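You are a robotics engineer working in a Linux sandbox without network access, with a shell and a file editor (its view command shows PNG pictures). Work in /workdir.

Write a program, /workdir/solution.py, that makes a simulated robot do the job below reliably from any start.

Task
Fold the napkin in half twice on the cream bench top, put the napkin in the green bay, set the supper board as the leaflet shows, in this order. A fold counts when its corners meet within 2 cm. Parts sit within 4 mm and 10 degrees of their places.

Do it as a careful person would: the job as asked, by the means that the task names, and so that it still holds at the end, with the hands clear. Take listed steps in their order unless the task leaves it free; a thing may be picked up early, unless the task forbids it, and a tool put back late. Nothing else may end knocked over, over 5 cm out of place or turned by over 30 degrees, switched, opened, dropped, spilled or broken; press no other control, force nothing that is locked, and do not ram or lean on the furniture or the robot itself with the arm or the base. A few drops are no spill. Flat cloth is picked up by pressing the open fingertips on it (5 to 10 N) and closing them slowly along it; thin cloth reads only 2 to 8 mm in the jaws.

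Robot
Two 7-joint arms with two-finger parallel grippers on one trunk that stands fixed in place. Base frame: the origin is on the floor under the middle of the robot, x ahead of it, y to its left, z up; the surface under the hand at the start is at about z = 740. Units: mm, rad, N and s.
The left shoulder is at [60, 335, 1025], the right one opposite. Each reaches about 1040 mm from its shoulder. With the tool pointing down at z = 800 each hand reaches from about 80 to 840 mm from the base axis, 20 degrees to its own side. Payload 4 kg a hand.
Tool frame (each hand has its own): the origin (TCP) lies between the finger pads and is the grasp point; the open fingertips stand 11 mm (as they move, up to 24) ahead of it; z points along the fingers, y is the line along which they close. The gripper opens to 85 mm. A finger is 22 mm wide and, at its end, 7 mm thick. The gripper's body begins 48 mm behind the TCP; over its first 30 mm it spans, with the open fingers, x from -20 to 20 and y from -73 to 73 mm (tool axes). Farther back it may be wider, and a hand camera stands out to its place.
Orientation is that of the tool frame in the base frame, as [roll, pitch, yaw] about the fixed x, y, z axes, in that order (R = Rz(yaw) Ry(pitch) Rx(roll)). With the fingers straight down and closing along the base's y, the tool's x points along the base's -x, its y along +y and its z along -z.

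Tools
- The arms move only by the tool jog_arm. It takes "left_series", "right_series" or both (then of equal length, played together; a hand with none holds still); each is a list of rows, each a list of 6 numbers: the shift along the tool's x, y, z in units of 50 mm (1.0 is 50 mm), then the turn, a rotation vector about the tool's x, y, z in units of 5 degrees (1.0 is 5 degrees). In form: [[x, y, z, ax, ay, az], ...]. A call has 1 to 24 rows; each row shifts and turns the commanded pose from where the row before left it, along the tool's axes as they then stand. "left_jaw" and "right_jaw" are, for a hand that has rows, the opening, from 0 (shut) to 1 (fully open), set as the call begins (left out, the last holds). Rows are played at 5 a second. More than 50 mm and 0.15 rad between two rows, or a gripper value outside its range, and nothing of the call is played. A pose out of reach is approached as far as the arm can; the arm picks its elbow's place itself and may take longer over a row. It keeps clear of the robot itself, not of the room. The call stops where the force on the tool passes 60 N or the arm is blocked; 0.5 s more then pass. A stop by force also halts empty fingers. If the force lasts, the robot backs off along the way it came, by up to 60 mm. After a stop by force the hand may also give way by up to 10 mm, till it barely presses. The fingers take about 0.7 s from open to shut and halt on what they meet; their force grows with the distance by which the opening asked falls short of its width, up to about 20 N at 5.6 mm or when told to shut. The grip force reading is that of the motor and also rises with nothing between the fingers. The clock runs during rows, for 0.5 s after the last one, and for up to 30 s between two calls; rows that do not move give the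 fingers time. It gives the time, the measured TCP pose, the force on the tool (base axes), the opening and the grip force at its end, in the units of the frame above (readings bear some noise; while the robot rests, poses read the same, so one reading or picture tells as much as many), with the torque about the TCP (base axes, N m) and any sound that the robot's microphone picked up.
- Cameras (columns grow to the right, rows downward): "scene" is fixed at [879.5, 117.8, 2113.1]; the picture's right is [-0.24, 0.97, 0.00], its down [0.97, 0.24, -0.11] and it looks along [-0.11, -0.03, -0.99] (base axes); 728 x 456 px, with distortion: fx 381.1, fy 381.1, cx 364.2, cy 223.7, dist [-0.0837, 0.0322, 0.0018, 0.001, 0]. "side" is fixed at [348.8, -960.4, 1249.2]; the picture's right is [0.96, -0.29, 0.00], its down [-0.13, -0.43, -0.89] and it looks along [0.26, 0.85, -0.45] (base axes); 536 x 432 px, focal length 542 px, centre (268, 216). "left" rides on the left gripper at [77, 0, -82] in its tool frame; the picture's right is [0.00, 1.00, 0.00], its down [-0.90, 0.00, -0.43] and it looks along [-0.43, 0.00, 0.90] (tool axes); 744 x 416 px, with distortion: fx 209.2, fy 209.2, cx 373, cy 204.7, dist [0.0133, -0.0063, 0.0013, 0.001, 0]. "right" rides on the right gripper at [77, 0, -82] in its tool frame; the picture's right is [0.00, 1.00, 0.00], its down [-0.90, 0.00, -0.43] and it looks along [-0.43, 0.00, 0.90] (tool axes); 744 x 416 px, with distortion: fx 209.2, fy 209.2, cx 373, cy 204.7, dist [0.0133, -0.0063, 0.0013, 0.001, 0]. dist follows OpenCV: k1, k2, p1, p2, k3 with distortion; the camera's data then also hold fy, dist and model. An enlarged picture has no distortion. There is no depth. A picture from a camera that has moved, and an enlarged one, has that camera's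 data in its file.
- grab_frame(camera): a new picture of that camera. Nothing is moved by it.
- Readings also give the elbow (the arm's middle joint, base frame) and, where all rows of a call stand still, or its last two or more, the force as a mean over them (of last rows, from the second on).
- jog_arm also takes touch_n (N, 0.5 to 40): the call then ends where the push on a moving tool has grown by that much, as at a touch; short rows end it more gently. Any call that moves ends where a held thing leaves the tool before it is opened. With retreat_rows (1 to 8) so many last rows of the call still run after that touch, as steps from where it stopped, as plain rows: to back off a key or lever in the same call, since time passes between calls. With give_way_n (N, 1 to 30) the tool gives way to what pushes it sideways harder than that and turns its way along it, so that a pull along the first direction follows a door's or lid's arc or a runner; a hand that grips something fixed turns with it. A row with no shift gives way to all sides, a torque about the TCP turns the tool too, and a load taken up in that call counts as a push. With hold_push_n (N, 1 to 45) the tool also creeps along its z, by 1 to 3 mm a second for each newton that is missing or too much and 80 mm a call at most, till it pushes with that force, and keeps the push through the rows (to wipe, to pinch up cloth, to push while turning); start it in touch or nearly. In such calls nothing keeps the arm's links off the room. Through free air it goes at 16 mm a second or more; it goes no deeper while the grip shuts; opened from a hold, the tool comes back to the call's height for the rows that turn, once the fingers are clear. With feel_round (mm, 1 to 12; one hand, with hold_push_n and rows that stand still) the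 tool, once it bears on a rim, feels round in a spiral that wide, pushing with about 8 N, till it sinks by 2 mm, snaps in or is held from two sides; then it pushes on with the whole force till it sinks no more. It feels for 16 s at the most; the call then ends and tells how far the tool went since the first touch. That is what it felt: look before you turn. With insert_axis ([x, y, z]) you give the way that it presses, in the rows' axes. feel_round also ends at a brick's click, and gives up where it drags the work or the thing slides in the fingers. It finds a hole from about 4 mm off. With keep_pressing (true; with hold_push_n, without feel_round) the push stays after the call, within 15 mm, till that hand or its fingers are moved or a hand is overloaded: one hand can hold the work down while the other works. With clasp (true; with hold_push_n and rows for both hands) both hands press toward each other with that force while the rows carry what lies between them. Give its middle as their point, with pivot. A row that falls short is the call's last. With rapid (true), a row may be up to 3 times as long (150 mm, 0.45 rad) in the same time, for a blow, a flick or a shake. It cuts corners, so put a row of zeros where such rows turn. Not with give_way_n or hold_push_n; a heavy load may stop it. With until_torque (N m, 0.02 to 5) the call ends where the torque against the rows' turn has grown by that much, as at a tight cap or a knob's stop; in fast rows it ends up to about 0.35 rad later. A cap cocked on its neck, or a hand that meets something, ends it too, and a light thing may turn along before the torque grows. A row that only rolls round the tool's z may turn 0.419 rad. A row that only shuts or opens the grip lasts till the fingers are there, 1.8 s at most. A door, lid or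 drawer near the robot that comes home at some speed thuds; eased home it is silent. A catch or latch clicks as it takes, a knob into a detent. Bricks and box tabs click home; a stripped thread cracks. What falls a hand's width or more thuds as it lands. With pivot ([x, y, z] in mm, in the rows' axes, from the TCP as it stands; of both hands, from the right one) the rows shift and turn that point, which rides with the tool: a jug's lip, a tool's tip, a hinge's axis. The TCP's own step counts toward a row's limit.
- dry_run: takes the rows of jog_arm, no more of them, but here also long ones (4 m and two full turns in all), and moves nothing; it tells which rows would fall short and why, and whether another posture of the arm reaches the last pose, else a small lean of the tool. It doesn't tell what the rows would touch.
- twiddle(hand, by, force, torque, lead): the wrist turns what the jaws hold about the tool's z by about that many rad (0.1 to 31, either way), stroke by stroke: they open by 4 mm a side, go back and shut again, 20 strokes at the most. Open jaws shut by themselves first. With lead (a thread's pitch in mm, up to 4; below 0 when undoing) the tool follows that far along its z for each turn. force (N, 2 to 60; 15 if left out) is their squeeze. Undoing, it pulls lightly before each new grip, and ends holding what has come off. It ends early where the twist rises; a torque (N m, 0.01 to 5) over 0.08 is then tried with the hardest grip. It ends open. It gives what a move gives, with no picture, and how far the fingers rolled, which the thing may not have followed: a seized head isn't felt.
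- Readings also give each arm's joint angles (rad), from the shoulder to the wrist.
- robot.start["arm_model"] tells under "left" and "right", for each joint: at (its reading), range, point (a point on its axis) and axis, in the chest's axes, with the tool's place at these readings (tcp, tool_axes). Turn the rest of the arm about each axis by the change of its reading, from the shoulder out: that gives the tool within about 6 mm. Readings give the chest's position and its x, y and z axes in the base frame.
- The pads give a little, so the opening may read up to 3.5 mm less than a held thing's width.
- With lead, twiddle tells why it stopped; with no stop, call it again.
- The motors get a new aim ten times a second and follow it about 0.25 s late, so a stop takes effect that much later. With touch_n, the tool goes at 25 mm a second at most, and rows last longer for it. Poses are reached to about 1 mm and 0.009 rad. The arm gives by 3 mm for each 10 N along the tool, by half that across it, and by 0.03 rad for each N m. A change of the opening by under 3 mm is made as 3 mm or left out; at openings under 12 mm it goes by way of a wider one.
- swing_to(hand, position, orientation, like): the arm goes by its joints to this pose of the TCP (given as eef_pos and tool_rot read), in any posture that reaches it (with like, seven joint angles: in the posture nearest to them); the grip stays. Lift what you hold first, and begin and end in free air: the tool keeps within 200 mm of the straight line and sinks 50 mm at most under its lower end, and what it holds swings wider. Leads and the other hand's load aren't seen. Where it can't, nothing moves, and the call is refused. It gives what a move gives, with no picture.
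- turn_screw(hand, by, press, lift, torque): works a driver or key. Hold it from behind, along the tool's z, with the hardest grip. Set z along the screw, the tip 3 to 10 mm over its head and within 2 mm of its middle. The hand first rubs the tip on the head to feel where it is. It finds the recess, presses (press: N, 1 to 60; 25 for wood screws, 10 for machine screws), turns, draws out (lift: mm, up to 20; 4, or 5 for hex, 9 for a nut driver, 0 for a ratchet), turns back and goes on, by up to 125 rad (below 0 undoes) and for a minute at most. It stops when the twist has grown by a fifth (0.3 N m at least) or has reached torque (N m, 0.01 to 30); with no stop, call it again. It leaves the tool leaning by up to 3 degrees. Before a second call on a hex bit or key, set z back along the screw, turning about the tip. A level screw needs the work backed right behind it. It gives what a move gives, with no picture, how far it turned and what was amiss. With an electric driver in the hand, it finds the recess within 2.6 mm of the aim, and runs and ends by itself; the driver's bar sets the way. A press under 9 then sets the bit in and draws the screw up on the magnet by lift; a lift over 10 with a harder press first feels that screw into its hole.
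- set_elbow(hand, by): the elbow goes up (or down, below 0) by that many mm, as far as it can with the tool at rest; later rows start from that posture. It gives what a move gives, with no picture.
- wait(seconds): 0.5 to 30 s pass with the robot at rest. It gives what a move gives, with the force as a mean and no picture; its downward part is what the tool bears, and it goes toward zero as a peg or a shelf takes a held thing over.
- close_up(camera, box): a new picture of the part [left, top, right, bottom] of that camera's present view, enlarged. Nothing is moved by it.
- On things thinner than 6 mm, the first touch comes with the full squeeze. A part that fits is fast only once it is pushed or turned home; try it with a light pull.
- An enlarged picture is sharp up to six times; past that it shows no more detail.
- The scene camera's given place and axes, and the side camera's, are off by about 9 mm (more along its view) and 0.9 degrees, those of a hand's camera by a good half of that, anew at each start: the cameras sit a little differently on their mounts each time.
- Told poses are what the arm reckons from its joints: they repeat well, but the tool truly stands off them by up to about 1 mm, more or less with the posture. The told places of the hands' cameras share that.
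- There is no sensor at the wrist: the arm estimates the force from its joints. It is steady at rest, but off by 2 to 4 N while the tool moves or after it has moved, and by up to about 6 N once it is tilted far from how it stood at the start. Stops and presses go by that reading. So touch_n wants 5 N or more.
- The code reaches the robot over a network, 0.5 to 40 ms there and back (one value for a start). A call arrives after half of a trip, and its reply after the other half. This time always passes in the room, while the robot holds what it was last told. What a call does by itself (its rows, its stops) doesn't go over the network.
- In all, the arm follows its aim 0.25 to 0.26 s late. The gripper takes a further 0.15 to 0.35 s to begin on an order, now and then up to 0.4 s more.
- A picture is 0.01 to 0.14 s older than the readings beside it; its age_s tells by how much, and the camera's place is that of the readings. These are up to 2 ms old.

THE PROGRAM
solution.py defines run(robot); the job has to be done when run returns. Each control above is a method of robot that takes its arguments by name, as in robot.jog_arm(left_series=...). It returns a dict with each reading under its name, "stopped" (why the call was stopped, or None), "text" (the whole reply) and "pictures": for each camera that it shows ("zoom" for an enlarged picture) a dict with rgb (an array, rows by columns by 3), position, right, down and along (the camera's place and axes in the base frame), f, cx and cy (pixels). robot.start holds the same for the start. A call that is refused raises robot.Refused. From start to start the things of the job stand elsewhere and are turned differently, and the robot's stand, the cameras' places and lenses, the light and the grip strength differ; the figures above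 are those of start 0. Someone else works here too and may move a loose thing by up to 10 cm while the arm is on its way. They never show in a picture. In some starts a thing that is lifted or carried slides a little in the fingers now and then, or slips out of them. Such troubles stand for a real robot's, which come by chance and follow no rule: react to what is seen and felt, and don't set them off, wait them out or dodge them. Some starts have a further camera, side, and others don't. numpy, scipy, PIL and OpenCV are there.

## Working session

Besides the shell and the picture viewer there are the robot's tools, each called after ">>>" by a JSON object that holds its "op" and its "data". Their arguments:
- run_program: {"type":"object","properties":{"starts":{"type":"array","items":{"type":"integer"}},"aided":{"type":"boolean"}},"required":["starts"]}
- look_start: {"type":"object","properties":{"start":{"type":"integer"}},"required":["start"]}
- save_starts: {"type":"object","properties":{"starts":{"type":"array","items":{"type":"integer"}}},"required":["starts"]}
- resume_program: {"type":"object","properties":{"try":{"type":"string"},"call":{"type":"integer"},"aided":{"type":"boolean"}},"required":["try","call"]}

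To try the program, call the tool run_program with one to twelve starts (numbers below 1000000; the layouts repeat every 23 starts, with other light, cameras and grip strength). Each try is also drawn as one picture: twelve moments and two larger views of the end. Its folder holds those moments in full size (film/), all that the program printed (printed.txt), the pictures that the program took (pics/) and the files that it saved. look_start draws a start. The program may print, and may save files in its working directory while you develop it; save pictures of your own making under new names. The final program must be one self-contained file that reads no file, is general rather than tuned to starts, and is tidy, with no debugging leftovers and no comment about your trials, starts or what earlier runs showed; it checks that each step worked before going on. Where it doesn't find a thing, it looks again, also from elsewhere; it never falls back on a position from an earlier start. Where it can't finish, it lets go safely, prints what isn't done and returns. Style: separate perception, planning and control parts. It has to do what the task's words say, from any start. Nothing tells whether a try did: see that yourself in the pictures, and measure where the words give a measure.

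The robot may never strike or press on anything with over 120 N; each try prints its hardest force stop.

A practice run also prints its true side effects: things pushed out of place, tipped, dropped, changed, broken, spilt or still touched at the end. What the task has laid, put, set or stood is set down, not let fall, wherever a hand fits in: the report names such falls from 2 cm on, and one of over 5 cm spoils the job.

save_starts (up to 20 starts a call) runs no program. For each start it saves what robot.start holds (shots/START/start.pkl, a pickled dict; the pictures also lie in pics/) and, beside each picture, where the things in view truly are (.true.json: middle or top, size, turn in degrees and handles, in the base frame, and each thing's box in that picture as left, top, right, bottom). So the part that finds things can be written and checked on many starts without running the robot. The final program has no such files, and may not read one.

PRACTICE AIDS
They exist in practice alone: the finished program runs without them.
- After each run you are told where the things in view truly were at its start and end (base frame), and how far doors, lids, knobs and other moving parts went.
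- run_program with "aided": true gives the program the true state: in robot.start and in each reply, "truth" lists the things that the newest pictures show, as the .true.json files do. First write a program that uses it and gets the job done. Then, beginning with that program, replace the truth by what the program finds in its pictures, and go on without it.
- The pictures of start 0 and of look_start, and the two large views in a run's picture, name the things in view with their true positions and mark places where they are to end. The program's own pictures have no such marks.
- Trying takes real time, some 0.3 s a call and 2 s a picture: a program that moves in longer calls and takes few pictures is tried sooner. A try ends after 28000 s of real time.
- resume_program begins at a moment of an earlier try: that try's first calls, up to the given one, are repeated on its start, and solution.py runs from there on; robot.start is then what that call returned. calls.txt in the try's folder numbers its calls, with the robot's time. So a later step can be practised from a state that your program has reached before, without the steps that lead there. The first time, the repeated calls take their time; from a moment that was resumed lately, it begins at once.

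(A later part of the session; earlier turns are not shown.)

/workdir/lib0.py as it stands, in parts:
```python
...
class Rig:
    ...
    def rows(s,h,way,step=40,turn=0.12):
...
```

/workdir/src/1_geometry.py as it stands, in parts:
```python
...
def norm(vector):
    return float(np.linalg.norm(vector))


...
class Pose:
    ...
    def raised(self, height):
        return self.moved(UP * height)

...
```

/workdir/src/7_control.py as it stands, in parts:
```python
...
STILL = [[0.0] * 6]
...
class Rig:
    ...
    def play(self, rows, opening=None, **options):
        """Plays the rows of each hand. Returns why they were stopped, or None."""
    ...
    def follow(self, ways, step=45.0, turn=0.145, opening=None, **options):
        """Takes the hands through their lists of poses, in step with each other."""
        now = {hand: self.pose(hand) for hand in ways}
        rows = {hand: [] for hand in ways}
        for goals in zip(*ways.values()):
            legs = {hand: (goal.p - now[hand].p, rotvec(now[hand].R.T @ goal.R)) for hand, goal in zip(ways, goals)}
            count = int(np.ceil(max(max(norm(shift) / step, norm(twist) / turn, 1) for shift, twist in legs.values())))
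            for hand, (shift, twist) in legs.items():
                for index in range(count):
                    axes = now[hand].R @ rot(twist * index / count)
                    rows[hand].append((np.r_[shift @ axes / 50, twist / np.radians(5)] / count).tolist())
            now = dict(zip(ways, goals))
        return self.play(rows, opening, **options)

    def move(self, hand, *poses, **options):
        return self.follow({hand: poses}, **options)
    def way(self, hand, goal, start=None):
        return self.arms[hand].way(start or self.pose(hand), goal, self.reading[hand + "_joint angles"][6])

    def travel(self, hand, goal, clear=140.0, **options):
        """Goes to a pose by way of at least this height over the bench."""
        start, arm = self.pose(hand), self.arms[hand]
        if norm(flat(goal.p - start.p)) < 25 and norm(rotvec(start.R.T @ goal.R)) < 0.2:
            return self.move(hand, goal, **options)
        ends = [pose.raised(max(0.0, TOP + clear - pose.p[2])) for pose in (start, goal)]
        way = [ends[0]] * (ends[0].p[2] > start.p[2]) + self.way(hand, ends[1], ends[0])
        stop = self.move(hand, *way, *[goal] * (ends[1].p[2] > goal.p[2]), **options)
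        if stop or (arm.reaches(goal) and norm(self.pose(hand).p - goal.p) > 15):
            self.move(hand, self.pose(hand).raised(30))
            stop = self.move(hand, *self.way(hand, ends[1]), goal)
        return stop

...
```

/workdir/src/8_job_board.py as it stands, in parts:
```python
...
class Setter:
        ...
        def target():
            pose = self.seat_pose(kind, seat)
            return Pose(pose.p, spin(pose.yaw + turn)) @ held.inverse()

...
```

```bash
cd /workdir && cat src/8_job_board.py dev.py dev_load.py
```

```text
# ======================================================================================
# The job
# ======================================================================================

class Workplace:
    """Finds the bench and the board, and calibrates the hands' cameras on the board."""

    def __init__(self, rig):
        self.rig = rig
        rig.rest(*HANDS)
        rough = self.search_board()
        seats = rough.out([105, 0, DECK])
        self.near, self.far = sorted(HANDS, key=lambda hand: norm(seats - rig.arms[hand].shoulder))
        self.board = self.calibrate(rough)
        self.bench = self.locate_bench()

    def search_board(self):
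        rig = self.rig
        board = find_board(rig.look("scene"))
        for hand, side in ((hand, side) for side in (0.0, 0.7, -0.7) for hand in HANDS):
            if board is not None:
                return board
            spot = above(rig.arms[hand].shoulder + 650 * toward(side))
            board = find_board(rig.view_from_above(hand, spot, 520, 600))
            rig.rest(hand)
        raise Failure("the supper board was not found")

    def overview(self, hand, board):
        """A view of the whole board, from which the camera's colour cast is taken."""
        rig = self.rig
        view = rig.view_from_above(hand, board.p, 420, 200)
        rig.tints[hand] += bench_colour(view, board) - BENCH_COLOUR
        return view

    def calibrate(self, board):
        rig, hand = self.rig, self.near
        for _ in range(3):
            views = [self.overview(hand, board)]
            board = find_board(views[0]) or board
            board, _, _ = fit_board(views, board, rig.mounts[hand], (16, 8))
            seats = board.out([105, 0, DECK])
            views += [rig.view_from_above(hand, seats, 260, 105, turn, lean)
                      for turn, lean in ((0, 0.25), (1.2, 0.1), (-1.2, 0.1))]
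            board, mount, agree = fit_board(views, board, rig.mounts[hand], (12, 8, 4, 3, 2), free_mount=True)
            if agree > 700:
                break
        else:
            raise Failure("the hand's camera could not be calibrated on the board")
        rig.mounts[hand] = mount
        rig.rest(hand)
        views = [self.overview(self.far, board), rig.view_from_above(self.far, board.p, 300, 140, lean=0.3)]
        _, mount, agree = fit_board(views, board, np.zeros(6), (16, 10, 6, 3, 2), False, True)
        if agree > 250:
            rig.mounts[self.far] = mount
        rig.rest(self.far)
        return board

    def locate_bench(self):
        """The bench from the fixed camera, shifted by that camera's error at the board."""
        view = self.rig.look("scene")
        seen = find_board(view) or self.board
        self.rig.tints["scene"] += bench_colour(view, seen) - BENCH_COLOUR
        return find_bench(view, seen).moved(self.board.p - seen.p)

    def refit_board(self, view, hand):
        board, _, agree = fit_board([view], self.board, self.rig.mounts[hand], (3, 2))
        if agree > 90:
            self.board = board
        return agree > 90


class Setter:
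    """Sets the loose parts on the board."""

    def __init__(self, place):
        self.place, self.rig = place, place.rig
        self.loose, self.seated = [], []

    def world(self, without=None):
        parts = [part for part in self.loose + self.seated if part is not without]
        return Surroundings(self.place.bench, self.place.board, parts)

    def note(self, view):
        """Brings the list of loose parts up to date with a view. Returns those seen in it."""
        seen = []
        for part in find_parts(view, KINDS):
            on_bench = np.all(np.abs(self.place.bench.into(part.pose.p)[:2]) < np.array(BENCH_SIZE) / 2)
            on_board = np.all(np.abs(self.place.board.into(part.pose.p)[:2]) < BOARD_HALF)
            left = max(1, sum(step[0] is part.kind for step in LEAFLET)) - sum(
                other.kind is part.kind for other in self.seated + seen)
            if on_bench and not on_board and left > 0:
                known = [old for old in self.loose if old.kind is part.kind and old not in seen]
                nearest = min(known, key=lambda old: norm(old.pose.p - part.pose.p), default=None)
                if nearest and (len(known) >= left or norm(nearest.pose.p - part.pose.p) < part.kind.radius):
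                    self.loose.remove(nearest)
                self.loose.append(part)
                seen.append(part)
        return seen

    def survey(self, wanted):
        """Looks over the bench from one place after another till the wanted kinds are found."""
        board, bench = self.place.board, self.place.bench
        middle = bench.into(board.p)
        spots = ((-120, 70), (-40, -240), (-150, -120), (-100, 260), (80, -280), (0, 0), (-150, -330))
        for x, y in spots:
            spot = bench.out(middle + [x, y, 0])
            hand = min(HANDS, key=lambda name: norm(spot - self.rig.arms[name].shoulder)
                       + 150 * (name != self.place.near))
            self.rig.rest(*(other for other in HANDS if other != hand))
            self.note(self.rig.view_from_above(hand, spot, 400, 230))
            if all(sum(part.kind is kind for part in self.loose) >= wanted.count(kind) for kind in wanted):
                return

    def seat_pose(self, kind, seat):
        """Where a part belongs; one that goes on another follows that one's place."""
        pose = self.place.board @ Pose(np.array(seat, float), np.eye(3))
        if kind in (CANDLE, RING):
            pose.p[:2] += self.place.board.R[:2, :2] @ self.offset
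        return pose

    def pick(self, kind, seat):
        """Takes hold of a part. Returns the plan and the part's pose in the tool, or None."""
        rig = self.rig
        if not any(part.kind is kind for part in self.loose):
            self.survey([kind])
        choices = [part for part in self.loose if part.kind is kind]
        if not choices:
            raise Failure(f"the {kind.name} was not found")
        part = min(choices, key=lambda part: norm(part.pose.p - self.seat_pose(kind, seat).p))
        plan = plan_transfer(rig.arms, self.world(part), part, self.seat_pose(kind, seat))
        hand, turn = plan.hand, plan.pick_yaw - part.pose.yaw
        rig.rest(*(other for other in HANDS if other != hand))

        def grasp(part):
            return Pose(part.pose.p, spin(plan.pick_yaw)) @ plan.grip

        rig.travel(hand, grasp(part).raised(75), opening=kind.grip_width + SPARE)
        rig.pause([hand])
        seen = self.note(rig.look(hand, part.pose.p + lathe(((125, 0),), 8)))
        close = self.sight(hand, part)
        if close is None:
            if part in self.loose:
                self.loose.remove(part)
            return None
        part = min((other for other in self.loose if other.kind is kind), key=lambda other: norm(other.pose.p - close.pose.p))
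        part.pose = close.pose
        rig.move(hand, grasp(part).raised(kind.height - kind.grip_height + 8), step=30)
        if rig.touch(hand, grasp(part), step=5):
            rig.move(hand, rig.pose(hand).raised(75))
            return None
        rig.settle(hand, grasp(part))
        rig.pause([hand], 5, opening=kind.grip_width - 9)
        held = self.sight(hand, part) if abs(rig.width(hand) - kind.grip_width + 1) < 3.5 else None
        if held is None:
            rig.pause([hand], 3, opening=kind.grip_width + SPARE)
            rig.move(hand, rig.pose(hand).raised(75))
            return None
        self.loose.remove(part)
        if kind.period:
            plan.place_yaw += wrap(plan.pick_yaw - held.pose.yaw - turn, kind.period)
        yaw = held.pose.yaw + wrap(plan.pick_yaw - held.pose.yaw, kind.period or 1e-6) * 0 if kind is CARROT else plan.pick_yaw
        return plan, rig.pose(hand).inverse() @ Pose(held.pose.p, spin(yaw))

    def sight(self, hand, part, reach=12.0):
        """A close look at a part where it is thought to be."""
        kind = part.kind
        view = self.rig.look(hand, part.pose.out(np.vstack(kind.pieces))[::4, None] + lathe(((reach + 5, 0),), 4))
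        found = [other for other in find_parts(view, [kind], part.pose.p[2] - TOP)
                 if norm(other.pose.p - part.pose.p) < reach]
        return found[0] if found else None

    def put(self, kind, seat, sink, plan, held):
        rig, hand = self.rig, plan.hand
        turn = plan.place_yaw - self.place.board.yaw

        def target():
            pose = self.seat_pose(kind, seat)
            return Pose(pose.p, spin(pose.yaw + turn)) @ held.inverse()

        load = np.vstack([gripper_points(kind.grip_width), held.out(lathe(((kind.radius, 0),), 12) if kind is not CARROT else kind.pieces[0][::6])])
        start = rig.pose(hand)
        lift = self.world().carrying_height(start, target(), load, sink + 22)
        hover = target().raised(lift)
        top = Pose(np.r_[start.p[:2], hover.p[2]], start.R)
        self.debug(hand, kind, held, "ref")
        rig.move(hand, top, step=15)
        rig.move(hand, *rig.way(hand, hover), *[target().raised(sink + 22)] * (lift > sink + 23), step=35)
        rig.pause([hand])
        self.debug(hand, kind, held, "hover")
        self.place.refit_board(rig.look(hand, self.seat_pose(kind, seat).p + lathe(((85, 0),), 8)), hand)
        rig.settle(hand, target().raised(sink + 3), step=12)
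        rig.touch(hand, target().raised(-2.0), step=1.5 if sink < 10 else 2.5)
        gap = rig.pose(hand).p[2] - target().p[2]
        print("   gap %.1f" % gap, np.round(rig.pose(hand).p - target().p, 1), rig.reading[hand + "_ft_force"])
        if gap > 2.2 and kind is not CARROT:
            rig.pause([hand], 3, hold_push_n=9, feel_round=3, insert_axis=rig.downward(hand))
            print("   felt", np.round(rig.pose(hand).p - target().p, 1), rig.reading["text"][:200])
        rig.pause([hand], 3, opening=kind.grip_width + SPARE)
        rig.move(hand, rig.pose(hand).raised(max(75, sink + 20)), step=20)
        rig.pause([hand])
        goal = Part(kind, self.seat_pose(kind, seat))
        part = self.sight(hand, goal)
        if part is None:
            print("   not seen")
            part = goal
        else:
            print("   seen", np.round(goal.pose.into(part.pose.p), 1), round(np.degrees(wrap(part.pose.yaw - goal.pose.yaw, kind.period or 1e-6))), round(part.support, 2))
        if kind in (HOLDER, CANDLE):
            self.offset = self.place.board.into(part.pose.p)[:2] - seat[:2]
        self.seated.append(part)

    def debug(self, hand, kind, held, tag):
        tool = self.rig.pose(hand); pose = tool @ held
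        view = self.rig.look(hand, pose.out(np.vstack(kind.pieces))[::4, None] + lathe(((12, 0),), 4))
        motions = np.array([np.r_[tool.R[:, 0], 0, 0, 0], np.r_[tool.R[:, 1], 0, 0, 0], np.r_[tool.R[:, 2], 0, 0, 0], np.r_[0, 0, 0, tool.R[:, 1]]])
        fit = fit_outlines(view, kind, pose, motions, (4, 2.5, 1.5, 1))
        mid = kind.pieces[0].mean(0)
        print("   ", tag, np.round(tool.into(fit.pose.out(mid)) - held.out(mid), 1), round(np.degrees(rotvec(fit.pose.R @ pose.R.T) @ tool.R[:, 1]), 1), round(fit.support, 2), self.rig.width(hand))

    def set_board(self):
        self.survey([step[0] for step in LEAFLET])
        for kind, seat, sink in LEAFLET:
            for _ in range(5):
                grasped = self.pick(kind, seat)
                if grasped:
                    break
                print("   again", kind.name)
            else:
                raise Failure(f"the {kind.name} could not be picked up")
            print(kind.name, grasped[0].hand, self.rig.reading["time"], "lean", round(np.degrees(np.arccos(-grasped[0].grip.R[2, 2]))))
            self.put(kind, seat, sink, *grasped)


class Spy:
    def __init__(s, robot): s.r = robot; s.start = robot.start; s.Refused = robot.Refused; s.truth = robot.start.get('truth'); s.n = 0
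    def __getattr__(s, name):
        def call(**k):
            out = getattr(s.r, name)(**k); s.n += 1
            if out.get('truth'): s.truth = out['truth']
            if out.get('stopped') and 'touch' not in out['stopped'][:60]: print('   STOP', s.n, out['stopped'][:110])
            return out
        return call
def run(robot):
    np.set_printoptions(precision=1, suppress=True)
    rig = Rig(Spy(robot))
    place = Workplace(rig)
    Setter(place).set_board()
    rig.rest(*HANDS)
import glob, json, pickle, cv2, numpy as np
src=''.join(open(f).read() for f in sorted(glob.glob('/workdir/src/[1-9]*.py')))
exec(compile(src,'all','exec'))
np.set_printoptions(precision=2,suppress=True,linewidth=200)
def pic(path):
    j=json.load(open(path.replace('.png','.json'))); j['rgb']=cv2.imread(path)[:,:,::-1].copy(); return j
def undist(p):
    if 'dist' not in p: return p
    K=np.array([[p['f'],0,p['cx']],[0,p.get('fy',p['f']),p['cy']],[0,0,1]]); q=dict(p); q['rgb']=cv2.undistort(p['rgb'],K,np.array(p['dist'],float)); q.pop('dist'); return q
```

```bash
cd /workdir && python - <<'E'
import re
p='src/7_control.py'; s=open(p).read()
s=s.replace('''        way = [ends[0]] * (ends[0].p[2] > start.p[2]) + self.way(hand, ends[1], ends[0])
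        stop = self.move(hand, *way, *[goal] * (ends[1].p[2] > goal.p[2]), **options)
''','''        stop = self.move(hand, ends[0], *self.way(hand, ends[1], ends[0]), goal, **options)
''')
s=s.replace('''            count = int(np.ceil(max(max(norm(shift) / step, norm(twist) / turn, 1) for shift, twist in legs.values())))
''','''            count = int(np.ceil(max(max(norm(shift) / step, norm(twist) / turn) for shift, twist in legs.values()) - 1e-4))
''')
s=s.replace('''        return self.play(rows, opening, **options)

    def move''','''        return self.play({hand: rows[hand] or STILL for hand in rows}, opening, **options)

    def move''')
open(p,'w').write(s)
p='src/8_job_board.py'; s=open(p).read()
s=s.replace('''*[target().raised(sink + 22)] * (lift > sink + 23), step=35)''','''target().raised(sink + 22), step=35)''')
open(p,'w').write(s)
E
sh mk.sh; python -c "import solution"; cat mk.sh; cat mont.py
```

```text
cat src/[1-9]*.py dev.py > solution.py; python3 -m py_compile solution.py
import sys,glob,cv2,numpy as np,os
# mont.py [run dir|-] cols cellw cellh pattern...
d=sys.argv[1]
if d=='-': d=sorted(glob.glob('runs/*'))[-1]
cols,w,h=map(int,sys.argv[2:5])
fs=[]
for p in sys.argv[5:] or ['pics/*.png']:
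    fs+=sorted(glob.glob(os.path.join(d,p)))
fs=[f for f in fs if '/000_' not in f]
ims=[]
for f in fs:
    im=cv2.imread(f); k=min(w/im.shape[1],h/im.shape[0]); im=cv2.resize(im,None,fx=k,fy=k,interpolation=cv2.INTER_AREA)
    c=np.zeros((h,w,3),np.uint8); c[:im.shape[0],:im.shape[1]]=im[:h,:w]
    cv2.putText(c,os.path.basename(f)[:-4],(4,14),0,.5,(0,255,255),1); ims.append(c)
while len(ims)%cols: ims.append(ims[0]*0)
cv2.imwrite('v/m.png',np.vstack([np.hstack(ims[i:i+cols]) for i in range(0,len(ims),cols)])); print(d,len(fs))
```

>>> {"op": "run_program", "data": {"starts": [0], "aided": true}}

```text
start 0: the program crashed; ended at 187 s after 173 calls; force stops 0; side effects: none; picture: runs/033_start0/film.png
truly, at the start (base frame, mm): napkin middle [689.0, 391.0, 754.0], its own corners [[719.0, 417.0, 740.0], [767.0, 352.0, 741.0], [667.0, 270.0, 744.0], [620.0, 516.0, 741.0]], 35% lying open; cream bench top top [840.0, 130.0, 740.0], turned -90.0 degrees; green bay top [730.0, 60.0, 752.0], turned -90.0 degrees; milk bottle middle [681.0, -400.0, 786.0], turned -165.0 degrees; candle holder middle [556.0, 103.0, 757.0], turned 154.0 degrees; clementine middle [570.0, 15.0, 760.0], turned -110.0 degrees; mince pie middle [563.0, -109.0, 751.0], turned -1.0 degrees; mince pie middle [565.0, -211.0, 751.0], turned -168.0 degrees; candle middle [641.0, -319.0, 766.0], turned 61.0 degrees; candle ring middle [579.0, 197.0, 744.0], turned -71.0 degrees; carrot middle [768.0, -303.0, 749.0], turned 20.0 degrees; candle rest middle [555.0, -290.0, 748.0], turned -90.0 degrees; supper board middle [730.0, -40.0, 753.0], turned -90.0 degrees
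truly, at the end (base frame, mm): napkin middle [689.0, 391.0, 754.0], its own corners [[719.0, 417.0, 740.0], [767.0, 352.0, 741.0], [667.0, 270.0, 744.0], [620.0, 516.0, 741.0]], 35% lying open; cream bench top top [840.0, 130.0, 740.0], turned -90.0 degrees; green bay top [730.0, 60.0, 752.0], turned -90.0 degrees; milk bottle middle [681.0, -400.0, 786.0], turned -165.0 degrees; candle holder middle [556.0, 103.0, 757.0], turned 154.0 degrees; clementine middle [765.0, -145.0, 772.0], turned -128.0 degrees; mince pie middle [566.0, -113.0, 751.0], turned 2.0 degrees; mince pie middle [567.0, -211.0, 751.0], turned -168.0 degrees; candle middle [641.0, -319.0, 766.0], turned 61.0 degrees; candle ring middle [579.0, 197.0, 744.0], turned -71.0 degrees; carrot middle [768.0, -303.0, 749.0], turned 20.0 degrees; candle rest middle [555.0, -290.0, 748.0], turned -90.0 degrees; supper board middle [730.0, -40.0, 753.0], turned -90.0 degrees
clementine right 67.0 lean 8
    ref [-1.4 -0.5  2.4] -14.2 0.9 47.1
    hover [-1.  -0.6  1.8] -15.2 0.85 47.1
   gap -0.2 [ 0.5  0.2 -0.2] [-0.6, 0.8, 1.6]
   seen [-0.6  0.2  0. ] 0 0.98
   STOP 63 stopped in row 5 (right hand): the force on the tool changed by as much as was asked; the commanded pose now l
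   again mince pie
   STOP 74 stopped in row 5 (right hand): the held thing left the tool; the commanded pose is now the measured one
   again mince pie
   STOP 86 stopped in row 5 (right hand): the held thing left the tool; the commanded pose is now the measured one
   again mince pie
   STOP 98 stopped in row 5 (right hand): the held thing left the tool; the commanded pose is now the measured one
mince pie right 116.9 lean 4
    ref [-2.7 -0.7  3.9] -3.8 0.98 52.4
   STOP 102 stopped in row 1 (right hand): the held thing left the tool; the commanded pose is now the measured one
    hover [ 1.  -0.1  0.9] -17.2 0.32 46.5
   STOP 109 stopped in row 7 (right hand): the force on the tool changed by as much as was asked; the commanded pose now l
   gap -0.6 [ 0.7  0.2 -0.6] [-2.0, 2.5, 1.4]
   not seen
   again mince pie
   STOP 135 stopped in row 5 (right hand): the held thing left the tool; the commanded pose is now the measured one
   again mince pie
   STOP 147 stopped in row 5 (right hand): the held thing left the tool; the commanded pose is now the measured one
   again mince pie
   again mince pie
   STOP 171 stopped in row 5 (right hand): the held thing left the tool; the commanded pose is now the measured one
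   again mince pie
Traceback (most recent call last):
  File "solution.py", line 1126, in run
    Setter(place).set_board()
    ~~~~~~~~~~~~~~~~~~~~~~~^^
  File "solution.py", line 1108, in set_board
    raise Failure(f"the {kind.name} could not be picked up")
<run_path>.Failure: the mince pie could not be picked up
```

```bash
cd /workdir && sed -n '55,112p' runs/033_start0/calls.txt | cut -c1-260; ls runs/033_start0/pics | tr '\n' ' '
```

```text
55 78.8 s jog_arm
56 79.5 s jog_arm
57 79.5 s close_up
58 81.5 s jog_arm
59 82.2 s jog_arm
60 82.3 s close_up
61 82.4 s close_up
62 83.4 s jog_arm
63 85.4 s jog_arm
64 86.3 s jog_arm
65 87.1 s jog_arm
66 87.8 s jog_arm
67 87.8 s close_up
68 87.9 s close_up
69 88.8 s jog_arm
70 90.3 s jog_arm
71 91.0 s jog_arm
72 91.8 s jog_arm
73 92.5 s jog_arm
74 94.9 s jog_arm
75 96.4 s jog_arm
76 97.3 s jog_arm
77 98.1 s jog_arm
78 98.8 s jog_arm
79 98.8 s close_up
80 98.9 s close_up
81 99.8 s jog_arm
82 101.4 s jog_arm
83 102.1 s jog_arm
84 102.8 s jog_arm
85 103.6 s jog_arm
86 105.9 s jog_arm
87 107.4 s jog_arm
88 108.3 s jog_arm
89 109.1 s jog_arm
90 109.8 s jog_arm
91 109.8 s close_up
92 109.8 s close_up
93 110.8 s jog_arm
94 112.3 s jog_arm
95 113.0 s jog_arm
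96 113.7 s jog_arm
97 114.4 s jog_arm
98 116.9 s jog_arm
99 116.9 s close_up
100 116.9 s close_up
101 118.7 s jog_arm
102 119.3 s jog_arm
103 120.0 s jog_arm
104 120.0 s close_up
105 120.1 s close_up
106 123.0 s jog_arm
107 123.8 s jog_arm
108 124.5 s jog_arm
109 127.0 s jog_arm
110 128.5 s jog_arm
111 129.8 s jog_arm
112 130.5 s jog_arm
000_left.json 000_left.png 000_right.json 000_right.png 000_scene.json 000_scene.png 000_side.json 000_side.png 007_zoom.json 007_zoom.png 011_zoom.json 011_zoom.png 014_zoom.json 014_zoom.png 018_zoom.json 018_zoom.png 022_zoom.json 022_zoom.png 027_zoom.json 027_zoom.png 030_zoom.json 030_zoom.png 033_zoom.json 033_zoom.png 037_zoom.json 037_zoom.png 040_zoom.json 040_zoom.png 044_zoom.json 044_zoom.png 045_zoom.json 045_zoom.png 053_zoom.json 053_zoom.png 054_zoom.json 054_zoom.png 059_zoom.json 059_zoom.png 060_zoom.json 060_zoom.png 069_zoom.json 069_zoom.png 072_zoom.json 072_zoom.png 073_zoom.json 073_zoom.png 081_zoom.json 081_zoom.png 082_zoom.json 082_zoom.png 094_zoom.json 094_zoom.png 095_zoom.json 095_zoom.png 108_zoom.json 108_zoom.png 109_zoom.json 109_zoom.png 117_zoom.json 117_zoom.png 118_zoom.json 118_zoom.png 123_zoom.json 123_zoom.png 124_zoom.json 124_zoom.png 133_zoom.json 133_zoom.png 137_zoom.json 137_zoom.png 138_zoom.json 138_zoom.png 150_zoom.json 150_zoom.png 151_zoom.json 151_zoom.png 163_zoom.json 163_zoom.png 164_zoom.json 164_zoom.png 177_zoom.json 177_zoom.png 178_zoom.json 178_zoom.png 190_zoom.json 190_zoom.png 191_zoom.json 191_zoom.png 
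```

```bash
cd /workdir && python mont.py 033_start0 3 560 314 'pics/04[45]*.png' 'pics/05[349]*.png' 'pics/069*.png' 'pics/07[23]*.png' 'pics/11[78]*.png' 'pics/12[34]*.png' 'pics/133*.png'; ls runs/033_start0 runs/033_start0/film
```

```text
runs/033_start0:
calls.txt
film
film.png
pics
printed.txt
solution.py

runs/033_start0/film:
00_0s.png
01_18s.png
02_29s.png
03_53s.png
04_64s.png
05_82s.png
06_95s.png
07_114s.png
08_127s.png
09_149s.png
10_167s.png
11_187s.pngTraceback (most recent call last):
  File "/workdir/mont.py", line 16, in <module>
    cv2.imwrite('v/m.png',np.vstack([np.hstack(ims[i:i+cols]) for i in range(0,len(ims),cols)])); print(d,len(fs))
                          ~~~~~~~~~^^^^^^^^^^^^^^^^^^^^^^^^^^^^^^^^^^^^^^^^^^^^^^^^^^^^^^^^^^^^
    return _nx.concatenate(arrs, 0, dtype=dtype, casting=casting)
           ~~~~~~~~~~~~~~~^^^^^^^^^^^^^^^^^^^^^^^^^^^^^^^^^^^^^^^
ValueError: need at least one array to concatenate
```

View /workdir/v/m.png

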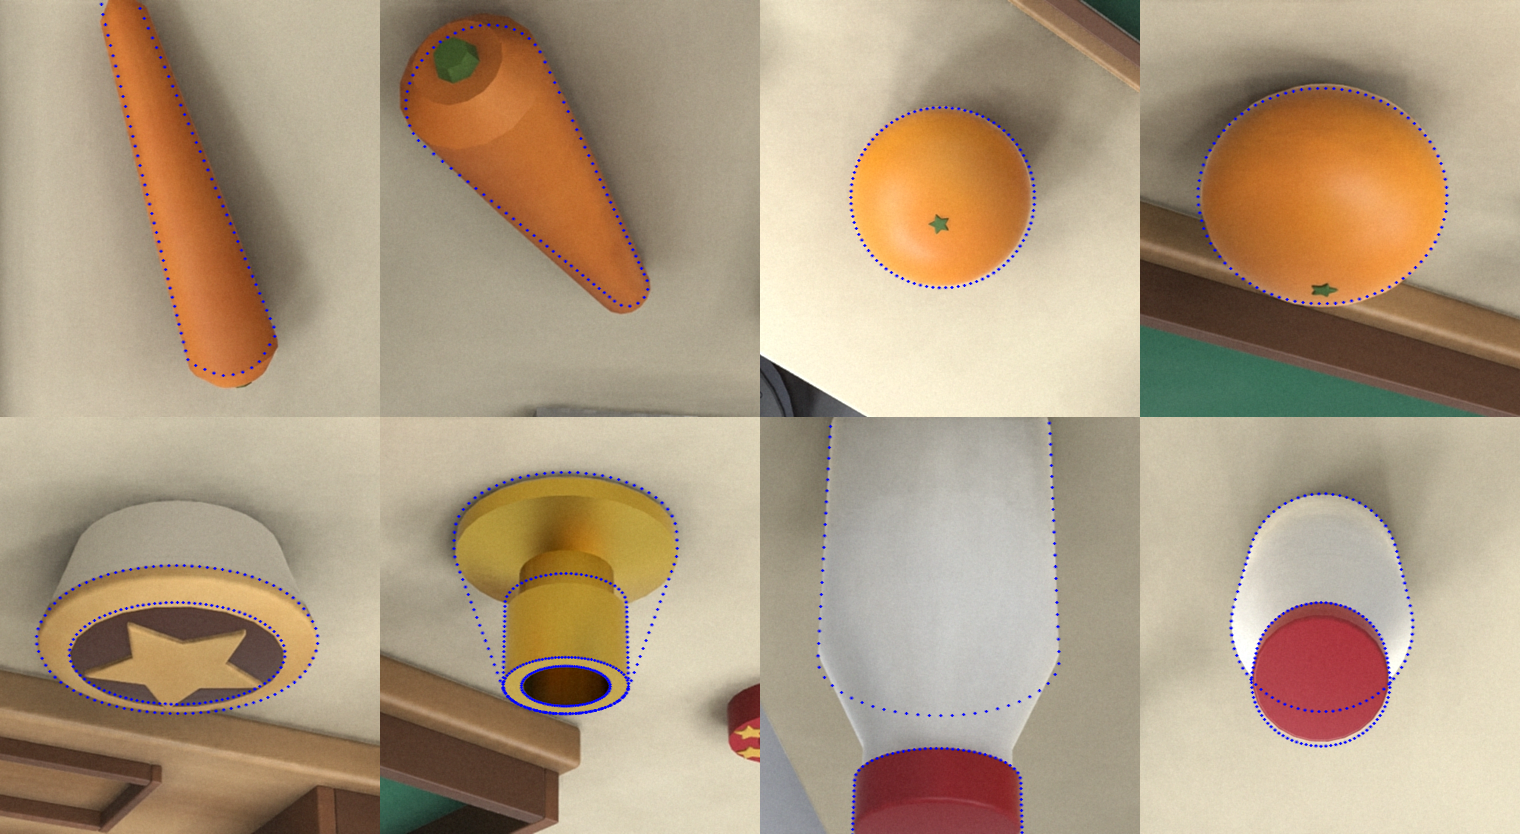

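```bash
cd /workdir && python mont.py runs/033_start0 3 500 280 'pics/04[45]*.png' 'pics/05[349]*.png' 'pics/069*.png' 'pics/07[23]*.png' 'pics/11[78]*.png' 'pics/12[34]*.png' 
```

```text
runs/033_start0 12
```

View /workdir/v/m.png

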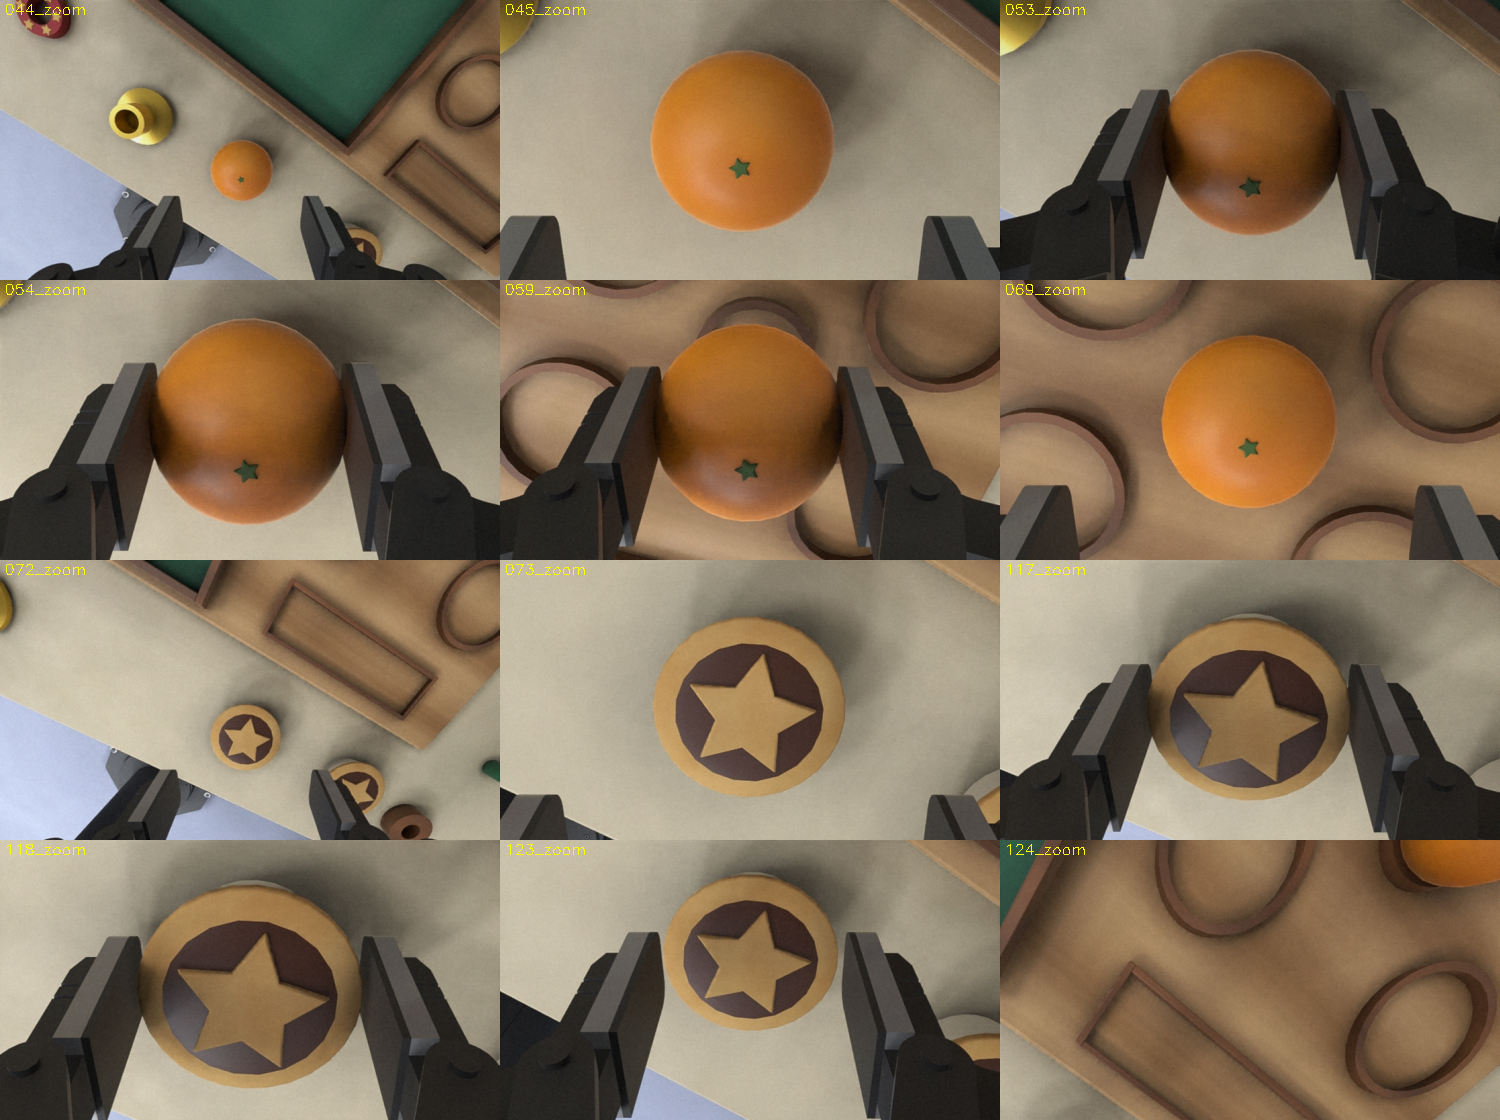

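```bash
cd /workdir && cat > /tmp/exp.py <<'E'
def run(robot):
    np.set_printoptions(precision=1, suppress=True)
    import pickle
    print(robot.start.keys())
    print(robot.start['right_eef_pos'], robot.start['right_tool_rot'], robot.start['right_width'])
    def st(o): print(o['right_eef_pos'], o['right_width'], o['right_grasp_force'], o['right_ft_force'], (o['stopped'] or '')[:60])
    S=[[0]*6]
    for w in (58,54,51,48,45,40):
        st(robot.jog_arm(right_series=S*3, right_jaw=w/85))
        robot.close_up(camera='right', box=[280,120,470,300])
        robot.close_up(camera='side', box=[280,150,420,260])
E
cat src/1_geometry.py /tmp/exp.py > solution.py
```

```text
(no output)
```

>>> {"op": "resume_program", "data": {"try": "033_start0", "call": 73}}

```text
start 0: the program ran to its end; ended at 102 s after 18 calls; force stops 0; side effects: sb pie0 is still touched; picture: runs/034_start0/film.png
truly, at the start (base frame, mm): napkin middle [689.0, 391.0, 754.0], its own corners [[719.0, 417.0, 740.0], [767.0, 352.0, 741.0], [667.0, 270.0, 744.0], [620.0, 516.0, 741.0]], 35% lying open; cream bench top top [840.0, 130.0, 740.0], turned -90.0 degrees; green bay top [730.0, 60.0, 752.0], turned -90.0 degrees; milk bottle middle [681.0, -400.0, 786.0], turned -165.0 degrees; candle holder middle [556.0, 103.0, 757.0], turned 154.0 degrees; clementine middle [570.0, 15.0, 760.0], turned -110.0 degrees; mince pie middle [563.0, -109.0, 751.0], turned -1.0 degrees; mince pie middle [565.0, -211.0, 751.0], turned -168.0 degrees; candle middle [641.0, -319.0, 766.0], turned 61.0 degrees; candle ring middle [579.0, 197.0, 744.0], turned -71.0 degrees; carrot middle [768.0, -303.0, 749.0], turned 20.0 degrees; candle rest middle [555.0, -290.0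, 748.0], turned -90.0 degrees; supper board middle [730.0, -40.0, 753.0], turned -90.0 degrees
truly, at the end (base frame, mm): napkin middle [689.0, 391.0, 754.0], its own corners [[719.0, 417.0, 740.0], [767.0, 352.0, 741.0], [667.0, 270.0, 744.0], [620.0, 516.0, 741.0]], 35% lying open; cream bench top top [840.0, 130.0, 740.0], turned -90.0 degrees; green bay top [730.0, 60.0, 752.0], turned -90.0 degrees; milk bottle middle [681.0, -400.0, 786.0], turned -165.0 degrees; candle holder middle [556.0, 103.0, 757.0], turned 154.0 degrees; clementine middle [765.0, -145.0, 772.0], turned -128.0 degrees; mince pie middle [563.0, -109.0, 751.0], turned -1.0 degrees; mince pie middle [565.0, -211.0, 751.0], turned -168.0 degrees; candle middle [641.0, -319.0, 766.0], turned 61.0 degrees; candle ring middle [579.0, 197.0, 744.0], turned -71.0 degrees; carrot middle [768.0, -303.0, 749.0], turned 20.0 degrees; candle rest middle [555.0, -290.0, 748.0], turned -90.0 degrees; supper board middle [730.0, -40.0, 753.0], turned -90.0 degrees
dict_keys(['stopped', 'text', 'time', 'left_eef_pos', 'left_tool_rot', 'left_ft_force', 'left_wrist_torque', 'left_width', 'left_grasp_force', 'left_joint angles', 'left_elbow', 'right_eef_pos', 'right_tool_rot', 'right_ft_force', 'right_wrist_torque', 'right_width', 'right_grasp_force', 'right_joint angles', 'right_elbow', "right joints allow a turn about the tool's z of", 'chest position', 'chest axes', 'pictures', 'arm_model'])
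[563.3, -109.0, 768.0] [3.141, -0.07, 0.497] 67.6
[563.3, -109.0, 768.0] 58.9 0.1 [-1.2, 0.4, -1.4] 
[563.3, -108.9, 768.0] 54.7 0.5 [-1.1, 0.5, -1.3] 
[563.3, -108.9, 768.5] 52.0 1.2 [-1.5, 0.3, -0.3] 
[563.1, -108.9, 767.6] 49.9 4.0 [-0.6, 0.2, -0.3] stopped in row 3 (right hand): the held thing left the tool;
[563.2, -108.8, 768.0] 47.1 2.8 [-1.3, 0.2, 0.4] 
[563.1, -109.3, 768.5] 43.2 6.8 [-1.7, 0.0, 2.6]
```

```bash
cd /workdir && python mont.py runs/034_start0 4 380 230 'pics/*zoom.png'
```

```text
runs/034_start0 12
```

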